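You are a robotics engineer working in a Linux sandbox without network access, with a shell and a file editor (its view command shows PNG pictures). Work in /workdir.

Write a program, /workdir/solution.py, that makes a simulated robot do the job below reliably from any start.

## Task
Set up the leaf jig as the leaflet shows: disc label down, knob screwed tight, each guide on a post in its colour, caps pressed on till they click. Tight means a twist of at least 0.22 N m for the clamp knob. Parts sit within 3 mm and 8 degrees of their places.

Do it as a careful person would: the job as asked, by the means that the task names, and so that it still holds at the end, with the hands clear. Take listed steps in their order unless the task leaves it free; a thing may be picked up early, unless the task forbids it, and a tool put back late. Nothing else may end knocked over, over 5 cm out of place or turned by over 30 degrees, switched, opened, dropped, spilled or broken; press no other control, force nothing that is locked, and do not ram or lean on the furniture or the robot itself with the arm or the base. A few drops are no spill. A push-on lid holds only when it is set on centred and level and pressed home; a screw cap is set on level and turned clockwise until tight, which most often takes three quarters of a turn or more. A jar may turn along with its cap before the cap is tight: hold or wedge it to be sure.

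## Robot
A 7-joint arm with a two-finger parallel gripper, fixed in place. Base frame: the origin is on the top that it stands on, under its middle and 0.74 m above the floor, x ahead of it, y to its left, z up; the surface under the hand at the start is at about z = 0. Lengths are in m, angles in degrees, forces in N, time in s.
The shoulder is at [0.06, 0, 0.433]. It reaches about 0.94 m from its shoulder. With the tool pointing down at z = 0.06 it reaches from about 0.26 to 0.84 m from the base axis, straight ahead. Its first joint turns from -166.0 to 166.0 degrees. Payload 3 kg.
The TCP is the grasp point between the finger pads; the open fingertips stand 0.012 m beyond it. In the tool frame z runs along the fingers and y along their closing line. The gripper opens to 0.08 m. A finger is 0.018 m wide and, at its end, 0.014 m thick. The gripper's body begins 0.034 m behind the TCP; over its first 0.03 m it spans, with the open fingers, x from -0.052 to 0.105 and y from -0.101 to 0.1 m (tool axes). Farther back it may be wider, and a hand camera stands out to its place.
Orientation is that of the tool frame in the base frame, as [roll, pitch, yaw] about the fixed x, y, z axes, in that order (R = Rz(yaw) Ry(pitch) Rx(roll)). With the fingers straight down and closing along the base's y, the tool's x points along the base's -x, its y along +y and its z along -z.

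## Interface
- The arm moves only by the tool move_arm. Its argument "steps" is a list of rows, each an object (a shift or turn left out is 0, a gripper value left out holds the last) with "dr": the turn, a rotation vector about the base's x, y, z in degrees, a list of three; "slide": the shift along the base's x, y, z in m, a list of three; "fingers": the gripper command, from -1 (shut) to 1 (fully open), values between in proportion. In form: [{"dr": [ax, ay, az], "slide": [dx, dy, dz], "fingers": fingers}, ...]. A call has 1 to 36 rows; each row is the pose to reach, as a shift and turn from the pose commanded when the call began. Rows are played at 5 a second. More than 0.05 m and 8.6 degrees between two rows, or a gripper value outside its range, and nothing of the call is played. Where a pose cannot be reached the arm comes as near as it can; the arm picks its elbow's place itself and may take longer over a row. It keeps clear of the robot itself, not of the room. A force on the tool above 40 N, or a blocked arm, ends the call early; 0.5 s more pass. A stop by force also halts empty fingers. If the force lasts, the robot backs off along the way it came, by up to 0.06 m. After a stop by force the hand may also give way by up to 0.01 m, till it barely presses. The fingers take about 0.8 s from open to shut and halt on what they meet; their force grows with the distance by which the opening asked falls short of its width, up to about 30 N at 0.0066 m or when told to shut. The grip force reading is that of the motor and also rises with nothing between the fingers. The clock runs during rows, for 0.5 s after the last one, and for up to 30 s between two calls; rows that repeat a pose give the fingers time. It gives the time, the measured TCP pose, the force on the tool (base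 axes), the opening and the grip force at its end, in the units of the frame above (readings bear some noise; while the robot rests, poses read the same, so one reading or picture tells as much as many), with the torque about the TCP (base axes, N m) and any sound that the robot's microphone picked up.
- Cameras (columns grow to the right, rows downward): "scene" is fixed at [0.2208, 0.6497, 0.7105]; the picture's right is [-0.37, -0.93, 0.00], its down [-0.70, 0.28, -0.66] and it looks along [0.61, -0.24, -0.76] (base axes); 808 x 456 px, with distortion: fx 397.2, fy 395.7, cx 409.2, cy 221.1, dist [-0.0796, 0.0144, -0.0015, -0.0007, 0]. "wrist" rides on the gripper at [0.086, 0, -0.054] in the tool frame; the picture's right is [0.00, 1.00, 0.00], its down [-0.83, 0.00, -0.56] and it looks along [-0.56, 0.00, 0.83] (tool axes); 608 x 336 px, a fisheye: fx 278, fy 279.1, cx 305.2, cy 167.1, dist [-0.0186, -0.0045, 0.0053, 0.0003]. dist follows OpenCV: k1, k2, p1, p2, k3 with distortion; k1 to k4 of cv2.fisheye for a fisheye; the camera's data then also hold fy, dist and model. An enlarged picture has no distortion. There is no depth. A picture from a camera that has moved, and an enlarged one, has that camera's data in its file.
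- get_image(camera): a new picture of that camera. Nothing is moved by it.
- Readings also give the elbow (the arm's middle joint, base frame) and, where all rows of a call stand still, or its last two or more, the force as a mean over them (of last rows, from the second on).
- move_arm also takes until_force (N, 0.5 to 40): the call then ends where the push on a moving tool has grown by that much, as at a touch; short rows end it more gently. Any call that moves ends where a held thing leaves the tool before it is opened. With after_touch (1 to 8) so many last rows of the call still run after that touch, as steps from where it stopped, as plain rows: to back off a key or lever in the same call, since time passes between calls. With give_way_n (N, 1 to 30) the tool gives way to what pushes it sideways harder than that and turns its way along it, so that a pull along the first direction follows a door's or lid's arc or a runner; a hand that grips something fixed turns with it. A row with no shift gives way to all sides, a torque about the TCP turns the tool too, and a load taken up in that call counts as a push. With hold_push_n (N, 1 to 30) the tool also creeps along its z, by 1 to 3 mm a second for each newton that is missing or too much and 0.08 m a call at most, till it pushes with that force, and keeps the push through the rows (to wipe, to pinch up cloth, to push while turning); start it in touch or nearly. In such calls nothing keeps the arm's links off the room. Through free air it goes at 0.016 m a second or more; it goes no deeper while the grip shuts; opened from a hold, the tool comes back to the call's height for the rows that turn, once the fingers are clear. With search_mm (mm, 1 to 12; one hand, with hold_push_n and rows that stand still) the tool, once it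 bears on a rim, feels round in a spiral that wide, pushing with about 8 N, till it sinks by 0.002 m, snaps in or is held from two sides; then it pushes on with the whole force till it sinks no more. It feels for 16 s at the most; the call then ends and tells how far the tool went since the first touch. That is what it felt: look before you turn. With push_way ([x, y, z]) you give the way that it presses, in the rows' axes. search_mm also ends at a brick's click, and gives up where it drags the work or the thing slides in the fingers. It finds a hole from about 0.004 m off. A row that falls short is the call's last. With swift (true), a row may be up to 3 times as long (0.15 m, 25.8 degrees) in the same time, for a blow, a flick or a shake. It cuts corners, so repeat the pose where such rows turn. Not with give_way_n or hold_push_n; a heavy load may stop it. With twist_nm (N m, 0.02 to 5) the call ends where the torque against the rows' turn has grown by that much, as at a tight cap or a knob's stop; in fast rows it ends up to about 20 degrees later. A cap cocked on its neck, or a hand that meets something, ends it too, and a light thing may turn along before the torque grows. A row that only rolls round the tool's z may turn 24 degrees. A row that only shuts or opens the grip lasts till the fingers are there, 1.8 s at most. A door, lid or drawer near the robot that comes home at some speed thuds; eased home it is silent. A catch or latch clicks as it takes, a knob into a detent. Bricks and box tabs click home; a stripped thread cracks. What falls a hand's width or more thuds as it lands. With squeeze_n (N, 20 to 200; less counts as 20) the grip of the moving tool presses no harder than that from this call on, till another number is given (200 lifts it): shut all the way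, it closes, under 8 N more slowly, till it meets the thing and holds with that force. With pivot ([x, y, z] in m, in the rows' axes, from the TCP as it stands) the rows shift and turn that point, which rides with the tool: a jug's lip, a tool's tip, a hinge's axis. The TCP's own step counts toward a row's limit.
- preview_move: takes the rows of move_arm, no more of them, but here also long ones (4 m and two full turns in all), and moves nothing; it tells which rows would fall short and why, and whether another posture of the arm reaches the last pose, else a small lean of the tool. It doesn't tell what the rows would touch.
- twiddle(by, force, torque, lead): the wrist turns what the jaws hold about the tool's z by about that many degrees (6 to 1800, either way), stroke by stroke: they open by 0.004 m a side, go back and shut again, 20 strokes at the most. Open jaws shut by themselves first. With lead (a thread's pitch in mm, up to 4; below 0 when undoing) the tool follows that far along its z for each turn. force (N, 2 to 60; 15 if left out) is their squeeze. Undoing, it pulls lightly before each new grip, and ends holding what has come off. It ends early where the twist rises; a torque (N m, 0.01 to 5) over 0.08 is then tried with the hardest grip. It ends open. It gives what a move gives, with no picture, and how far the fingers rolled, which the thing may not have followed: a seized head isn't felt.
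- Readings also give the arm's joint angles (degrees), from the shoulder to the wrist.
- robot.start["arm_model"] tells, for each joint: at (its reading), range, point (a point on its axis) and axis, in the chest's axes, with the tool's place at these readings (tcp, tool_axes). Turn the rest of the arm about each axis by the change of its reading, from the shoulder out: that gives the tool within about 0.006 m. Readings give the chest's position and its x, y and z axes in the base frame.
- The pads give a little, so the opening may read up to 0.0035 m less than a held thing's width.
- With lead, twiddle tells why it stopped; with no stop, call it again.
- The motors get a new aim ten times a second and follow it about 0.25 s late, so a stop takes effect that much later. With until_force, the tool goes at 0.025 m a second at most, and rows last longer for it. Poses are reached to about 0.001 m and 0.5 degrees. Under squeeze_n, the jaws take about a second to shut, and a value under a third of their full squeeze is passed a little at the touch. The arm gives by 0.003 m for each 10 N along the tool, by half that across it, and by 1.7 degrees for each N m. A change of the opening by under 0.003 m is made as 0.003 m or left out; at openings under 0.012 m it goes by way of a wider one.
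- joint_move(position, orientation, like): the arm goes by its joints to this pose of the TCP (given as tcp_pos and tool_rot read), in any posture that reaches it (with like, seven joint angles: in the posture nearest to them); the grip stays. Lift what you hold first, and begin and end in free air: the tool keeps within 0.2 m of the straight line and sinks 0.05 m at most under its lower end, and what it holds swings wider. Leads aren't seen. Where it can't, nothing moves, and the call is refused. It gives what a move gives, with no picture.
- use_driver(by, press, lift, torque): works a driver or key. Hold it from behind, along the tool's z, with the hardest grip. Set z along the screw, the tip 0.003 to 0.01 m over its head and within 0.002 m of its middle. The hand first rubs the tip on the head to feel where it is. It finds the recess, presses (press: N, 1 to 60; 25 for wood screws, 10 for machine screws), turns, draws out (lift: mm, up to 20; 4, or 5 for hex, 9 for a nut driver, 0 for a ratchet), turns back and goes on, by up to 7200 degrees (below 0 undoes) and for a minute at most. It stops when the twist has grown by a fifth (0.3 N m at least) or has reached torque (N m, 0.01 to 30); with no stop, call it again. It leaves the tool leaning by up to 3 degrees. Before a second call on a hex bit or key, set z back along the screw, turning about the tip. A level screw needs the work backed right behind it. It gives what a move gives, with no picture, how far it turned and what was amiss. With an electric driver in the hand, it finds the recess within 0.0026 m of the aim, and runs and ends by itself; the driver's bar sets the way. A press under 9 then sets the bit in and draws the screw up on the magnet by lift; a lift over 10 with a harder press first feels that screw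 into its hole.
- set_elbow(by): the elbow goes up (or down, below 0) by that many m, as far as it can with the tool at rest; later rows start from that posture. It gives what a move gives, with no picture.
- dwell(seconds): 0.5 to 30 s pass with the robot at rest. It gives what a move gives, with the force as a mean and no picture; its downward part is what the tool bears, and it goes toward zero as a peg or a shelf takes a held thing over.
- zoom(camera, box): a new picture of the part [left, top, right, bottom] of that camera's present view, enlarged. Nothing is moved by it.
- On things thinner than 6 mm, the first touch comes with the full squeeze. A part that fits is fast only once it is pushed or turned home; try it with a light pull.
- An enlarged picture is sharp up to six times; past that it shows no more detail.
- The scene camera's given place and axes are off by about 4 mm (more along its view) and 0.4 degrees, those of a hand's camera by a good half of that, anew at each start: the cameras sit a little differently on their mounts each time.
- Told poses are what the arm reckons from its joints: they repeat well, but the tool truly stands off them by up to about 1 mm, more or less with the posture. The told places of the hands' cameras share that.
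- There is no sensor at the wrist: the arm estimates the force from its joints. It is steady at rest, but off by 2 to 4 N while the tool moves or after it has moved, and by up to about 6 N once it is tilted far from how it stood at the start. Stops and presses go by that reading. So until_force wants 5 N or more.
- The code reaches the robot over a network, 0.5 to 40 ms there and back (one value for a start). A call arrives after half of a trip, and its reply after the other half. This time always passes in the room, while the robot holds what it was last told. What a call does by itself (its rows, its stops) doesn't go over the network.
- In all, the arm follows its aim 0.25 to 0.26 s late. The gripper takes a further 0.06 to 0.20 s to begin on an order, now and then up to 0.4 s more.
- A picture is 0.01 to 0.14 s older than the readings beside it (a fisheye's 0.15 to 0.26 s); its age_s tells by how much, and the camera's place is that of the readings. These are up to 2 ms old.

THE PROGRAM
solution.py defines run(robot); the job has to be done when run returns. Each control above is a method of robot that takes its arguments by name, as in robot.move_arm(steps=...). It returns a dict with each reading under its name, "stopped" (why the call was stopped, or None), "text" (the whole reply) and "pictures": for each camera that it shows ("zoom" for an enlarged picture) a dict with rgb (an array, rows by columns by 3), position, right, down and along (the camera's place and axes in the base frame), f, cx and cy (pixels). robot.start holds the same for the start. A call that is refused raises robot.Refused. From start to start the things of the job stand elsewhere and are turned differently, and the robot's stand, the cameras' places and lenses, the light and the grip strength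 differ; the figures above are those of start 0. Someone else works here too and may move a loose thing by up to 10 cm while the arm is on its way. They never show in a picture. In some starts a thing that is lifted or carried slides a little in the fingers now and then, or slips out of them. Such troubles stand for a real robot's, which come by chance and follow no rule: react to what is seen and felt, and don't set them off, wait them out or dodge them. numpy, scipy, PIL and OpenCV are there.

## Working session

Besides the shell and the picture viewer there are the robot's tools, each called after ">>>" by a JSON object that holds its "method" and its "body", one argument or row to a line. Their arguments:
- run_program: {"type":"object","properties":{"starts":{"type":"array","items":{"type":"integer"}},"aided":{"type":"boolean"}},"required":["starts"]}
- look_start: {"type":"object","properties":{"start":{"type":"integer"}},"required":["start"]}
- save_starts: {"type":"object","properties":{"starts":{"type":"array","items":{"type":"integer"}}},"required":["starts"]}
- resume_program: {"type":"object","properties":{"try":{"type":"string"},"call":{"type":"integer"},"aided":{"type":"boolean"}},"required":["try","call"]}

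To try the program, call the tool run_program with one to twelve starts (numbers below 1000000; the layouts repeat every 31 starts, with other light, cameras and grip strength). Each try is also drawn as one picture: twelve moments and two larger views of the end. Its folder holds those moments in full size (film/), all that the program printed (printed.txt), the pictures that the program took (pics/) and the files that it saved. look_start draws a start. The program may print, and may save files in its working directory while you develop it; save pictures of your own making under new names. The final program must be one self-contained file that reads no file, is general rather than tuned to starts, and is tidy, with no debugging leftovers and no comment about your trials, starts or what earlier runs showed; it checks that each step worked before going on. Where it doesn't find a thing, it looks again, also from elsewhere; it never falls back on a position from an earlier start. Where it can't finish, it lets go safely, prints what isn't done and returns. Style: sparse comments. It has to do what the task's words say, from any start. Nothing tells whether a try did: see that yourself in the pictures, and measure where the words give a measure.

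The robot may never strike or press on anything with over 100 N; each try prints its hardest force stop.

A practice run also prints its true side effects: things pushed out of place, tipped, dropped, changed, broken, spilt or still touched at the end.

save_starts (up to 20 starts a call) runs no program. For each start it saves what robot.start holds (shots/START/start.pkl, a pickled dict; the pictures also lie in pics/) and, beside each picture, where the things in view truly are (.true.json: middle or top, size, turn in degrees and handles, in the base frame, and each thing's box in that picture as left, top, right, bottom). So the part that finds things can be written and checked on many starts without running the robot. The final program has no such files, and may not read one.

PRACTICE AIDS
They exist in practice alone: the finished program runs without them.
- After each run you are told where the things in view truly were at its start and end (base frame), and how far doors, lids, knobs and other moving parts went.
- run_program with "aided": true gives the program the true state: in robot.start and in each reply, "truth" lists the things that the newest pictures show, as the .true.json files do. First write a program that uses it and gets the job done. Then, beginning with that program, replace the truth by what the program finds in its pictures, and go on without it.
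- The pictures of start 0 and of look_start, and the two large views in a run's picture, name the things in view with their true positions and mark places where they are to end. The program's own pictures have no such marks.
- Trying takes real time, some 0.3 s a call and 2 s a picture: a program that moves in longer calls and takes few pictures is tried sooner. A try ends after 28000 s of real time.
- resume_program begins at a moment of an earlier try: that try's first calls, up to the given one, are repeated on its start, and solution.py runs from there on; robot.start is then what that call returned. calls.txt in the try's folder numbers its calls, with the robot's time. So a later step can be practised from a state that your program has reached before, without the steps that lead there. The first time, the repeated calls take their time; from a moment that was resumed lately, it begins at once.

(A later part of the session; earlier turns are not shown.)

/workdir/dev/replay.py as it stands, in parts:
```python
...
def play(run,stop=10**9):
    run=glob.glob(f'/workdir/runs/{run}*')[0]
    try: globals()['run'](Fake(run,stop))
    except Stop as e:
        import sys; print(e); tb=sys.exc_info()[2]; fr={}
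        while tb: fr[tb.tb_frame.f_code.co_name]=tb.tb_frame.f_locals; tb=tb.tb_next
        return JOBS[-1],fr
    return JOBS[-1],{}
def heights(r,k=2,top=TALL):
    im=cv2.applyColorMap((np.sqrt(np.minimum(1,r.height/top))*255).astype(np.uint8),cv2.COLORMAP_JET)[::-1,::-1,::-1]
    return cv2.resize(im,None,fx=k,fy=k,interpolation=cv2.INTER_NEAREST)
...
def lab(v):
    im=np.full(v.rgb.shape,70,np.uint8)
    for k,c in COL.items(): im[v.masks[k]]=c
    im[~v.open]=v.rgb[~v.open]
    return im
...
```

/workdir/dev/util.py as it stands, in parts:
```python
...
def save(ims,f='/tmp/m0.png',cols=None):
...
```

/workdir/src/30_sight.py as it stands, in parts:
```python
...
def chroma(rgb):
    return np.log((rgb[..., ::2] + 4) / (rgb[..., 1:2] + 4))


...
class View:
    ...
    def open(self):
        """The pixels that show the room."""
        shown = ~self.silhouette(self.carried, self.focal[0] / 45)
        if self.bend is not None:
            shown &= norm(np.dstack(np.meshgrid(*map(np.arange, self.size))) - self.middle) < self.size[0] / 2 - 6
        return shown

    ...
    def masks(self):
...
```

>>> {"method": "run_program", "body": {
  "starts": [18,0,7],
  "aided": true
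}}

```text
start 18: the program ran to its end; ended at 1085 s after 746 calls; force stops 0; side effects: none; picture: runs/013_start18/film.png
truly, at the start (base frame, m): leaf jig base middle [0.265, 0.42, 0.029], turned -90.0 degrees; recordable disc middle [0.337, 0.635, 0.071], turned 90.0 degrees; red arc guide middle [0.194, 0.713, 0.019], turned -24.0 degrees; blue arc guide middle [0.251, 0.583, 0.019], turned -11.0 degrees; red arc guide middle [0.193, 0.284, 0.019], turned -106.0 degrees; blue arc guide middle [0.232, 0.157, 0.019], turned -180.0 degrees; black post cap middle [0.3, 0.715, 0.019], turned -90.0 degrees; black post cap middle [0.299, 0.655, 0.019], turned 91.0 degrees; black post cap middle [0.289, 0.091, 0.007], turned 7.0 degrees; black post cap middle [0.358, 0.087, 0.007], turned 85.0 degrees; clamp knob middle [0.321, 0.17, 0.029], turned 0.0 degrees; leaf jig leaflet middle [0.487, 0.37, 0.133], turned -93.0 degrees; jig knob board middle [0.275, 0.205, 0.006], turned -90.0 degrees; jig disc board middle [0.275, 0.635, 0.016], turned -90.0 degrees
truly, at the end (base frame, m): leaf jig base middle [0.265, 0.42, 0.029], turned -90.0 degrees; recordable disc middle [0.265, 0.42, 0.037], turned 89.0 degrees; red arc guide middle [0.305, 0.38, 0.044], turned -45.0 degrees; blue arc guide middle [0.222, 0.377, 0.044], turned -135.0 degrees; red arc guide middle [0.225, 0.46, 0.044], turned 135.0 degrees; blue arc guide middle [0.307, 0.462, 0.044], turned 45.0 degrees; black post cap middle [0.319, 0.474, 0.058], turned -24.0 degrees; black post cap middle [0.21, 0.365, 0.058], turned 81.0 degrees; black post cap middle [0.289, 0.091, 0.007], turned 7.0 degrees; black post cap middle [0.358, 0.087, 0.007], turned 85.0 degrees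; clamp knob middle [0.265, 0.42, 0.054], turned 25.0 degrees; jig disc board middle [0.275, 0.636, 0.016], turned -90.0 degrees; leaf jig leaflet middle [0.487, 0.37, 0.133], turned -93.0 degrees; jig knob board middle [0.275, 0.205, 0.006], turned -90.0 degrees
Trying again: the fingers met something on the way to the cap
Trying again: the fingers met something on the way to the cap
Trying again: the cap is no longer where it was
Trying again: the cap is no longer where it was
Trying again: the cap is no longer where it was
Trying again: the cap is no longer where it was
Trying again: there is no clear grasp on the cap
^^^^^^
SystemError: dev abort

calls 746 wall 929 cpu 67

start 0: the program ran to its end; ended at 586 s after 349 calls; force stops 0; side effects: none; picture: runs/013_start0/film.png
truly, at the start (base frame, m): leaf jig base middle [0.52, 0.145, 0.029], turned -135.0 degrees; recordable disc middle [0.722, 0.246, 0.071], turned 45.0 degrees; red arc guide middle [0.747, 0.402, 0.014], turned -46.0 degrees; blue arc guide middle [0.59, 0.273, 0.019], turned -99.0 degrees; red arc guide middle [0.422, 0.031, 0.019], turned -132.0 degrees; blue arc guide middle [0.325, -0.032, 0.019], turned 144.0 degrees; black post cap middle [0.779, 0.353, 0.007], turned -5.0 degrees; black post cap middle [0.64, 0.216, 0.019], turned -135.0 degrees; black post cap middle [0.541, -0.033, 0.009], turned -137.0 degrees; black post cap middle [0.402, -0.133, 0.009], turned -138.0 degrees; clamp knob middle [0.438, -0.069, 0.029], turned 9.0 degrees; leaf jig leaflet middle [0.688, -0.052, 0.133], turned -143.0 degrees; jig knob board middle [0.375, -0.014, 0.006], turned -135.0 degrees; orange club t-shirt middle [0.214, -0.265, 0.039], its own corners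 (two of the hem, then the upper outer ends) [[0.135, -0.208, 0.006], [0.186, -0.283, 0.006], [0.221, -0.362, 0.005], [0.246, -0.182, 0.005]], the middle of its top edge [0.31, -0.309, 0.015], 21% lying open; shirt basket middle [0.212, -0.269, 0.033], turned -135.0 degrees
truly, at the end (base frame, m): leaf jig base middle [0.52, 0.145, 0.029], turned -135.0 degrees; recordable disc middle [0.52, 0.145, 0.037], turned 44.0 degrees; red arc guide middle [0.747, 0.402, 0.014], turned -46.0 degrees; blue arc guide middle [0.59, 0.273, 0.019], turned -99.0 degrees; red arc guide middle [0.52, 0.088, 0.044], turned -90.0 degrees; blue arc guide middle [0.325, -0.032, 0.019], turned 143.0 degrees; black post cap middle [0.779, 0.353, 0.007], turned -5.0 degrees; black post cap middle [0.64, 0.216, 0.019], turned -135.0 degrees; black post cap middle [0.541, -0.033, 0.009], turned -137.0 degrees; black post cap middle [0.402, -0.133, 0.009], turned -138.0 degrees; clamp knob middle [0.52, 0.145, 0.054], turned 29.0 degrees; jig disc board middle [0.679, 0.29, 0.016], turned -135.0 degrees; mug middle [1.075, 0.339, 0.048], turned 85.0 degrees; leaf jig leaflet middle [0.688, -0.052, 0.133], turned -143.0 degrees
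Trying again: there is no clear grasp on the red guide
Trying again: there is no clear grasp on the red guide
Trying again: there is no clear grasp on the red guide
Trying again: no red guide was found
Trying again: there is no clear grasp on the red guide
Trying again: there is no clear grasp on the red guide
Trying again: there is no clear grasp on the red guide
^^^^^^
SystemError: dev abort

calls 349 wall 552 cpu 37

start 7: the program ran to its end; ended at 790 s after 495 calls; force stops 0; side effects: none; picture: runs/013_start7/film.png
truly, at the start (base frame, m): leaf jig base middle [0.265, 0.47, 0.029], turned -90.0 degrees; recordable disc middle [0.336, 0.685, 0.071], turned 90.0 degrees; red arc guide middle [0.179, 0.757, 0.017], turned -100.0 degrees; blue arc guide middle [0.216, 0.614, 0.019], turned 163.0 degrees; red arc guide middle [0.258, 0.322, 0.019], turned -15.0 degrees; blue arc guide middle [0.233, 0.21, 0.019], turned 178.0 degrees; black post cap middle [0.288, 0.712, 0.019], turned 93.0 degrees; black post cap middle [0.3, 0.605, 0.019], turned -90.0 degrees; black post cap middle [0.396, 0.352, 0.007], turned -154.0 degrees; black post cap middle [0.284, 0.182, 0.019], turned -82.0 degrees; clamp knob middle [0.451, 0.2, 0.017], turned 28.0 degrees; jig knob board middle [0.278, 0.257, 0.006], turned -92.0 degrees; leaf jig leaflet middle [0.512, 0.525, 0.133], turned -92.0 degrees; orange club t-shirt middle [0.339, -0.036, 0.039], its own corners (two of the hem, then the upper outer ends) [[0.242, -0.051, 0.006], [0.331, -0.069, 0.006], [0.412, -0.1, 0.005], [0.303, 0.045, 0.005]], the middle of its top edge [0.438, 0.001, 0.015], 21% lying open; shirt basket middle [0.34, -0.04, 0.033], turned -90.0 degrees
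truly, at the end (base frame, m): leaf jig base middle [0.264, 0.47, 0.029], turned -90.0 degrees; recordable disc middle [0.265, 0.47, 0.037], turned 89.0 degrees; red arc guide middle [0.225, 0.51, 0.044], turned 135.0 degrees; blue arc guide middle [0.216, 0.614, 0.019], turned 163.0 degrees; red arc guide middle [0.305, 0.431, 0.044], turned -45.0 degrees; blue arc guide middle [0.233, 0.21, 0.019], turned 178.0 degrees; black post cap middle [0.288, 0.712, 0.019], turned 93.0 degrees; black post cap middle [0.3, 0.605, 0.019], turned -90.0 degrees; black post cap middle [0.396, 0.352, 0.007], turned -154.0 degrees; black post cap middle [0.284, 0.182, 0.019], turned -82.0 degrees; clamp knob middle [0.264, 0.47, 0.054], turned -23.0 degrees; jig knob board middle [0.278, 0.257, 0.006], turned -92.0 degrees; orange club t-shirt middle [0.339, -0.036, 0.039], its own corners (two of the hem, then the upper outer ends) [[0.242, -0.051, 0.006], [0.331, -0.069, 0.006], [0.412, -0.1, 0.005], [0.303, 0.045, 0.005]], the middle of its top edge [0.438, 0.001, 0.015], 21% lying open; shirt basket middle [0.34, -0.04, 0.033], turned -90.0 degrees
Trying again: the arm didn't get there (it fell short)
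Trying again: the arm didn't get there (it fell short)
Trying again: the arm didn't get there (it fell short)
Trying again: the arm didn't get there (it fell short)
Trying again: the arm didn't get there (it fell short)
Trying again: the arm didn't get there (it fell short)
Trying again: the arm didn't get there (it fell short)
^^^^^^
SystemError: dev abort

calls 495 wall 688 cpu 47
```

```bash
cd /workdir; cat > dev/tr.sh <<'E'
#!/bin/bash
# tr.sh RUN from to [all]
f=$(ls -d /workdir/runs/$1*)/trace.txt
if [ -z "$4" ]; then awk -v a=$2 -v b=$3 '$1>=a && $1<=b' $f | grep -v "joint_move\|\. move_arm  \[.*q   $\|> find \|= find \|follow_jig\|check_hold\|> let_go\|> hover_over\|> choose_grasp\|> back_off\|! pick\|> close_on" | cut -c1-215
else awk -v a=$2 -v b=$3 '$1>=a && $1<=b' $f | cut -c1-215; fi
E
chmod +x dev/tr.sh; grep -n "^ *[0-9]* ! " runs/013_start18/trace.txt | cut -c1-100;  dev/tr.sh 013_start18 520 660 | head -60
```

```text
526: 467 ! pick Trouble('the fingers met something on the way to the cap')
565: 514 ! pick Trouble('the fingers met something on the way to the cap')
587: 537 ! pick Trouble('the cap is no longer where it was')
610: 561 ! pick Trouble('the cap is no longer where it was')
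633: 585 ! pick Trouble('the cap is no longer where it was')
656: 609 ! pick Trouble('the cap is no longer where it was')
774: 746 ! pick Trouble('there is no clear grasp on the cap')
 532   = examine [V,V,V] 1.0s
 532   = recognise Fit(<[298.9 656.7  24.7] tilt 179.8@11 x@91.7> s=1.00) 0.9s
 532     truth black post cap [-0.1  0.7 -1.5] 0
 532   = plan_grasps [394] 0.8s
 532  = choose_grasp [Grasp(<[300.  656.6  26.3] tilt 150.0@172 x@-8.3> open 32 inhand <[-0.1  0.   1.9] tilt 30.2@0 x@-98.7> cost 11.79),[  59.   64.    7.   72.   26.   57. -126.]] 0.9s
 537    fit Fit(<[300.3 656.2  24.7] tilt 179.9@50 x@92.2> s=0.50) moved [ 1.3 -0.5 -0. ] [0.  0.1 0.5]
 539 > pick cap
 539   = best_lead [298.9 656.7  17. ] 0.0s
 539   > examine cap [298.9 656.7  17. ]
 555   = examine [V,V,V] 1.1s
 555   = recognise Fit(<[298.8 656.8  24.6] tilt 179.7@42 x@92.6> s=1.00) 1.0s
 555     truth black post cap [-0.2  0.8 -1.6] 0
 555   = plan_grasps [394] 0.8s
 555  = choose_grasp [Grasp(<[299.9 656.6  26.2] tilt 150.0@172 x@-7.3> open 32 inhand <[-0.1  0.   1.9] tilt 30.2@0 x@-98.7> cost 11.79),[  59.   65.    7.   72.   26.   57. -127.]] 0.9s
 561    fit Fit(<[299.9 656.3  24.6] tilt 179.8@70 x@92.8> s=0.43) moved [ 1.1 -0.5  0. ] [0.  0.1 0.2]
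 563 > pick cap
 563   = best_lead [298.8 656.8  17. ] 0.0s
 563   > examine cap [298.8 656.8  17. ]
 579   = examine [V,V,V] 1.1s
 579   = recognise Fit(<[298.7 656.7  24.5] tilt 179.8@9 x@105.9> s=0.99) 1.0s
 579     truth black post cap [-0.3  0.7 -1.8] 0
 579   = plan_grasps [394] 0.8s
 579  = choose_grasp [Grasp(<[299.8 656.6  26.1] tilt 150.0@176 x@-4.0> open 32 inhand <[-0.1  0.   1.9] tilt 30.2@-0 x@-107.5> cost 12.79),[  59.   66.    7.   69.   24.   60. -128.]] 0.9s
 585    fit Fit(<[300.2 656.4  24.4] tilt 179.9@39 x@106.2> s=0.47) moved [ 1.5 -0.3 -0. ] [0.  0.1 0.3]
 587 > pick cap
 587   = best_lead [298.7 656.7  17. ] 0.0s
 587   > examine cap [298.7 656.7  17. ]
 603   = examine [V,V,V] 1.1s
 603   = recognise Fit(<[298.9 656.7  24.8] tilt 179.8@9 x@93.1> s=1.00) 1.0s
 603     truth black post cap [-0.1  0.7 -1.5] 0
 603   = plan_grasps [394] 0.8s
 603  = choose_grasp [Grasp(<[300.  656.6  26.4] tilt 150.0@173 x@-6.9> open 32 inhand <[-0.2  0.   1.9] tilt 30.2@0 x@-98.7> cost 11.79),[  59.   65.    7.   71.   25.   58. -127.]] 0.9s
 609    fit Fit(<[300.4 656.5  24.7] tilt 179.9@29 x@93.7> s=0.49) moved [ 1.5 -0.2 -0. ] [0.  0.1 0.6]
 611 > pick cap
 611   = best_lead [298.9 656.7  17. ] 0.0s
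 611   > examine cap [298.9 656.7  17. ]
 627   = examine [V,V,V] 1.1s
 627   = recognise Fit(<[298.9 656.7  12. ] tilt 0.3@-172 x@-143.4> s=1.00) 1.0s
 627     truth black post cap [-0.1  0.7  0.3] 0
 627   = plan_grasps [431] 0.9s
 627  = choose_grasp [Grasp(<[298.8 656.7  26.3] tilt 179.7@8 x@-133.4> open 32 inhand <[ 0.   0.  14.2] tilt 180.0@97 x@10.0> cost 0.00),[70. 58. -0. 85. -0. 37. 24.]] 1.0s
 632    fit Fit(<[298.8 656.6  12. ] tilt 0.3@-161 x@-143.9> s=1.00) moved [-0.1 -0.1  0. ] [ 0.   0.1 -0.5]
 635   . move_arm {'until_force': 7} [298.7 656.5  26.4] F [-0.1  1.3  0.8] w 0.031 0.0 q   
 639     fit Fit(<[298.1 657.   57.3] tilt 0.5@-138 x@-143.7> s=1.00) moved [-0.1  0.   0.2] [ 0.2 -0.1 -0.4]
 639    held <[ 0.1  0.1 14. ] tilt 179.8@-21 x@10.4>
 639 > lower [cap on red post 1,cap on blue post 1,cap on red post 2]
 645      fit Fit(<[209.8 365.3  84.4] tilt 0.6@-137 x@-156.0> s=0.74) moved [ 0.   0.1 -0. ] [ 0.3 -0.4 -1.3]
 645     held <[-0.   0.1 14.1] tilt 179.3@-6 x@11.7>
 645      fit Fit(<[264.2 420.7  -0.1] tilt 0.0@-100 x@135.2> s=0.91) moved [-0.3  0.6  0. ] [ 0.  -0.   0.1]
 645  = hover_over [cap on blue post 1,<[210.  366.   65.2] tilt 179.3@-137 x@-143.2>] 0.2s
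 647  . move_arm {'until_force': 7} [210.2 366.1  66.7] F [-0.2  1.   1.6] w 0.0173 22.4 q  stopped in row 5: the force on the tool changed by as much as was asked; the commanded pose now lies on the ro 
 648  . move_arm {'hold_push_n': 25, 'search_mm': 3} [209.8 365.6  62.8] F [0.2 1.7 1.1] w 0.0176 21.8 q  stopped in row 3: it sank and bears again, or is held from two sides; the commanded pose is now the measured 
 650 > finish
 650  > height_over cap on blue post 1
 659      fit Fit(<[264.5 420.7  -0.1] tilt 0.0@-105 x@135.2> s=0.92) moved [ 0.3 -0.1  0. ] [ 0. -0.  0.]
 659     fit Fit(<[209.8 365.7  50.2] tilt 0.7@-19 x@40.4> s=0.96) moved [-0.3 -0.2 -0.9] [ 0.2  0.6 -4.8]
 659     fit Fit(<[209.8 365.7  50.3] tilt 0.7@-17 x@41.3> s=0.96) moved [-0.3 -0.2 -5.8] [ 0.2  0.6 -3.9]
 659  = height_over -0.0009 0.3s
 659 > pick cap
 659   = best_lead [285.1 474.8  17. ] 0.0s
```

```bash
cd /workdir; grep "^ *[0-9]* ! " runs/013_start7/trace.txt | cut -c1-100; n=$(grep "^ *[0-9]* ! " runs/013_start7/trace.txt | head -1 | awk '{print $1}'); dev/tr.sh 013_start7 $((n-8)) $((n+3)) all | head -30;  grep "^ *[0-9]* ! " runs/013_start0/trace.txt | head -2; grep "recognise\|truth\|plan_grasps" runs/013_start0/trace.txt | head -12 | cut -c1-150
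```

```text
 367 ! pick Trouble("the arm didn't get there (it fell short)")
 388 ! pick Trouble("the arm didn't get there (it fell short)")
 410 ! pick Trouble("the arm didn't get there (it fell short)")
 431 ! pick Trouble("the arm didn't get there (it fell short)")
 453 ! pick Trouble("the arm didn't get there (it fell short)")
 474 ! pick Trouble("the arm didn't get there (it fell short)")
 495 ! pick Trouble("the arm didn't get there (it fell short)")
 361   = examine [V,V,V] 1.2s
 361   = recognise Fit(<[216.6 210.6  13. ] tilt 0.3@152 x@-1.8> s=0.97) 1.0s
 361     truth blue arc guide [0.5 0.  0.5] 0
 361  = find [<[216.6 210.6  13. ] tilt 0.3@152 x@-1.8>,[V,V,V]] 2.2s
 361  > choose_grasp blue guide <[216.6 210.6  13. ] tilt 0.3@152 x@-1.8> [V,V,V]
 361   = plan_grasps [9] 0.2s
 361  = choose_grasp [Grasp(<[216.5 210.6  27.3] tilt 179.7@-28 x@-1.8> open 36 inhand <[ 0.  -0.  14.3] tilt 180.0@94 x@0.0> cost 0.30),[  54.   29.   -0.  171.    0.  -20. -125.]] 0.2s
 362  . move_arm  [109.2 287.1 306.7] F [-1.3  0.3 -0.6] w 0.0359 0.0 q   
 363  . move_arm  [109.8 287.3 420.2] F [-1.5  0.5 -0.9] w 0.0359 0.1 q   
 364  . joint_move  [150.  266.1 422. ] F [-1.2  0.6 -1. ] w 0.0359 0.0 q [ 59 -52  11 163   9  69  24]  
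 365  . joint_move  [186.6 240.1 422.4] F [-1.4  0.  -1.1] w 0.0359 0.1 q [ 57 -54   5 164   4  70 -50]  
 366  . joint_move  [216.4 210.5 420.1] F [-2.1  0.9 -0.6] w 0.0359 0.0 q [  53  -56    0  166    0   70 -125]  
 367  . move_arm  [216.1 210.9 288.5] F [-1.1 -1.  -0.5] w 0.0359 0.1 q   {'out of reach, approached as far as the arm can': "row 5 (row 5: the arm would meet the robot's body; short by 0.013 m and 0.0 degrees)"}
 367 ! pick Trouble("the arm didn't get there (it fell short)")
 367 > back_off
 368 > pick blue guide
 368  > find blue guide
 368   = best_lead [238.9 209.1  17. ] 0.0s
 368   > examine blue guide [238.9 209.1  17. ]
 369    . joint_move  [241.2 247.  171.8] F [-2.4 -0.2  1.4] w 0.0359 0.0 q [ 60  10   0 151 -18  52 -10]  
 229 ! pick Trouble('there is no clear grasp on the red guide')
 246 ! pick Trouble('there is no clear grasp on the red guide')
 126   = recognise Fit(<[438.7 -69.5  13.1] tilt 0.0@74 x@-12.3> s=0.79) 1.1s
 126     truth clamp knob [ 0.7 -0.4  0.6] 0
 126   = plan_grasps [140] 0.8s
 184   = recognise Fit(<[408.5  16.1  12.1] tilt 0.2@-125 x@48.5> s=0.99) 0.9s
 184     truth red arc guide [-0.1  0.4 -0.4] 0
 184   = plan_grasps [31] 0.2s
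 229   = recognise Fit(<[759.2 387.2   4.8] tilt 16.5@10 x@134.6> s=0.96) 0.9s
 229     truth red arc guide [-0.1 -0.1  0.3] 17
 229   = plan_grasps [24] 0.3s
 246   = recognise Fit(<[759.5 387.3   4.9] tilt 16.3@11 x@134.6> s=0.95) 1.0s
 246     truth red arc guide [ 0.1 -0.1  0.3] 17
 246   = plan_grasps [] 0.3s
```

```bash
cd /workdir; cp -r src /tmp/src13; cd dev; cat > q.py <<'E'
exec(open('replay.py').read())
np.set_printoptions(precision=2)
keep=[]
s0=surroundings
def surroundings(kind,pose,views,room):
    l=s0(kind,pose,views,room); keep.append((heights(l,3,.06),heights(room.relief)[:360,100:460],[cv2.resize(lab(v),(360,360)) for v in views],cv2.resize(views[0].rgb,(360,360)))); return l
job,fr=play('013_start0',247)
ims=[]
for k in keep[-2:]: ims+=[k[0],k[1],k[3],k[2][0],k[2][1]]
save(ims,cols=5)
E
python3 q.py; cd ..; dev/tr.sh 013_start18 440 470 | head; dev/tr.sh 013_start18 505 515 | head
```

```text
Trying again: there is no clear grasp on the red guide
Trying again: there is no clear grasp on the red guide
calls 248 wall 23 cpu 25
end
 444      fit Fit(<[264.5 420.2  -0.1] tilt 0.0@-100 x@135.1> s=0.88) moved [ 0.5  0.  -0. ] [ 0.   0.  -0.1]
 444     fit Fit(<[318.8 474.8  50. ] tilt 0.1@-91 x@-131.0> s=0.88) moved [-0.1  0.  -1.1] [ 0.1 -0.   3.9]
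 444     fit Fit(<[318.9 474.8  50.2] tilt 0.2@-164 x@-135.6> s=0.88) moved [-0.1 -0.  -5.9] [ 0.  -0.1 -0.7]
 444  = height_over -0.0011 0.3s
 444 > pick cap
 444   = best_lead [299.  654.3  17. ] 0.0s
 444   > examine cap [299.  654.3  17. ]
 460   = examine [V,V,V] 1.2s
 460   = recognise Fit(<[298.7 655.8  12.1] tilt 0.1@34 x@-12.3> s=1.00) 1.1s
 460     truth black post cap [-0.3  0.8  0.4] 0
 505   = examine [V,V,V] 1.2s
 505   = recognise Fit(<[298.7 656.1  24.5] tilt 179.7@52 x@-63.9> s=1.00) 1.0s
 505     truth black post cap [-0.3  1.1 -1.7] 0
 505   = plan_grasps [394] 0.8s
 505  = choose_grasp [Grasp(<[298.1 655.2  26.1] tilt 150.0@56 x@-123.8> open 32 inhand <[-0.1  0.   1.9] tilt 29.7@-0 x@-63.4> cost 12.14),[ 83.  57. -13. 103.   2.  -8.  20.]] 0.9s
 511    fit Fit(<[299.1 656.4  24.6] tilt 179.6@51 x@-63.7> s=0.80) moved [0.4 0.3 0.1] [ 0.1 -0.1  0.1]
 514   . move_arm {'until_force': 7} [298.8 655.   42. ] F [ 0.2  1.6 -0.4] w 0.031 0.2 q  stopped in row 10: the force on the tool changed by as much as was asked; the commanded pose now lies on the r 
 514  ! close_on Trouble('the fingers met something on the way to the cap')<string>:39: RuntimeWarning: invalid value encountered in sqrt
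<string>:39: RuntimeWarning: invalid value encountered in cast
```

View /tmp/m0.png

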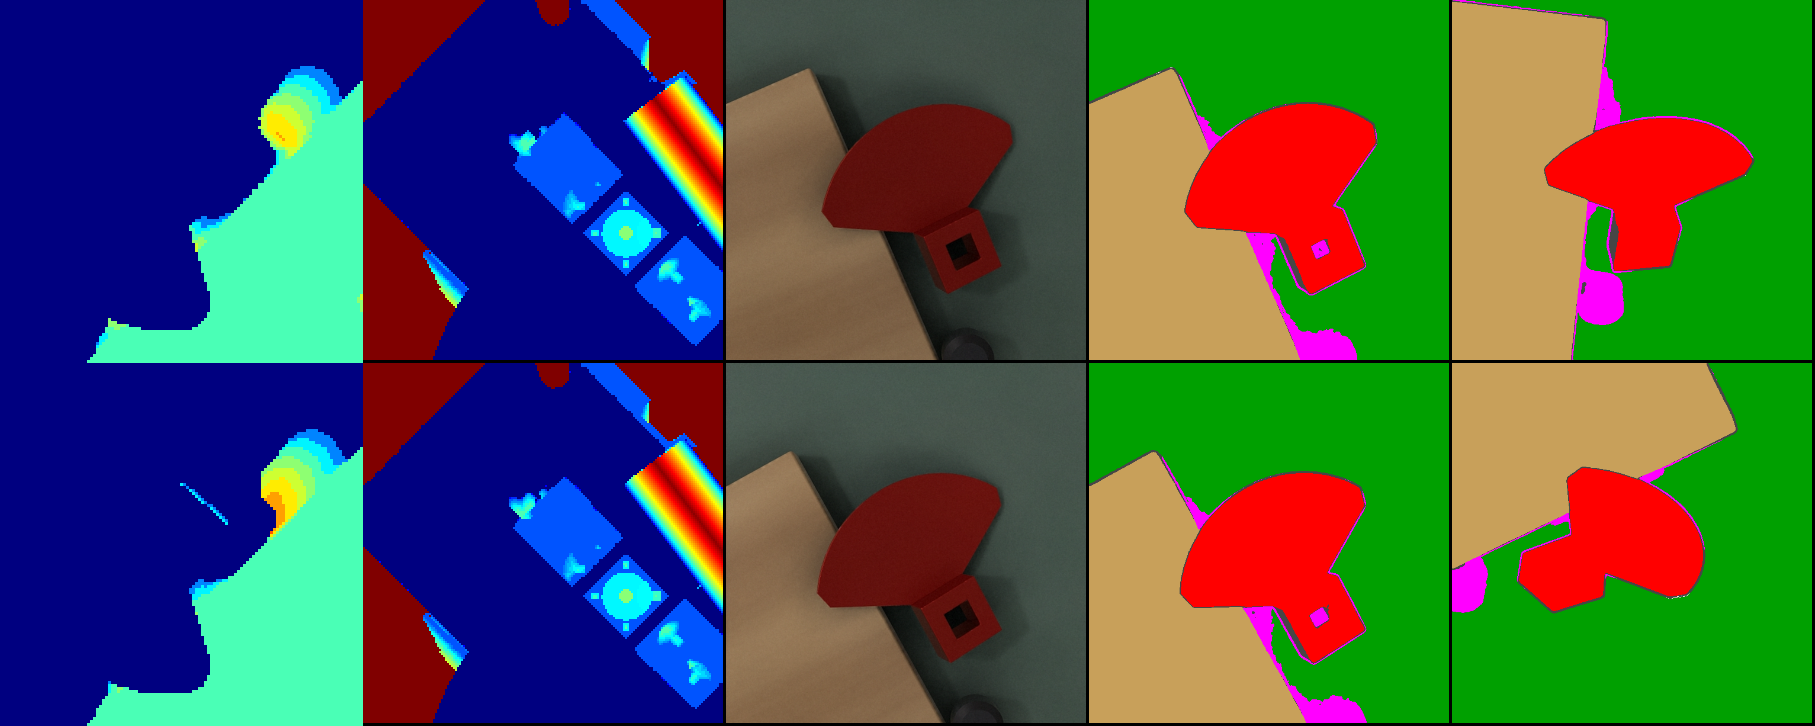

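```bash
cd /workdir/dev; cat > q.py <<'E'
exec(open('replay.py').read())
np.set_printoptions(precision=2)
keep=[]
s0=surroundings
def surroundings(kind,pose,views,room):
    keep.append(views); return s0(kind,pose,views,room)
job,fr=play('013_start0',247)
pickle.dump([(v.rgb,v.eye.cast,v.focal[0]) for v in keep[-1]+keep[-2]],open('/tmp/sh.pkl','wb'))
ims=[]
for v in keep[-2][:2]+keep[-1][1:2]:
    rgb=v.smooth; u,w=np.moveaxis(chroma(rgb)-v.eye.cast,-1,0); L=rgb.max(-1)/np.median(rgb[...,1][v.masks['green']])
    cm=lambda a,lo,hi: cv2.applyColorMap((np.clip((a-lo)/(hi-lo),0,1)*255).astype(np.uint8),cv2.COLORMAP_JET)[...,::-1]
    ims+=[cv2.resize(i,(380,380)) for i in (np.clip(v.rgb*3.,0,255).astype(np.uint8),cm(u,-.3,.2),cm(w,-.4,.1),cm(L,0,1))]
save(ims,cols=4)
E
python3 q.py 2>&1 | tail -1
```

```text
end
```

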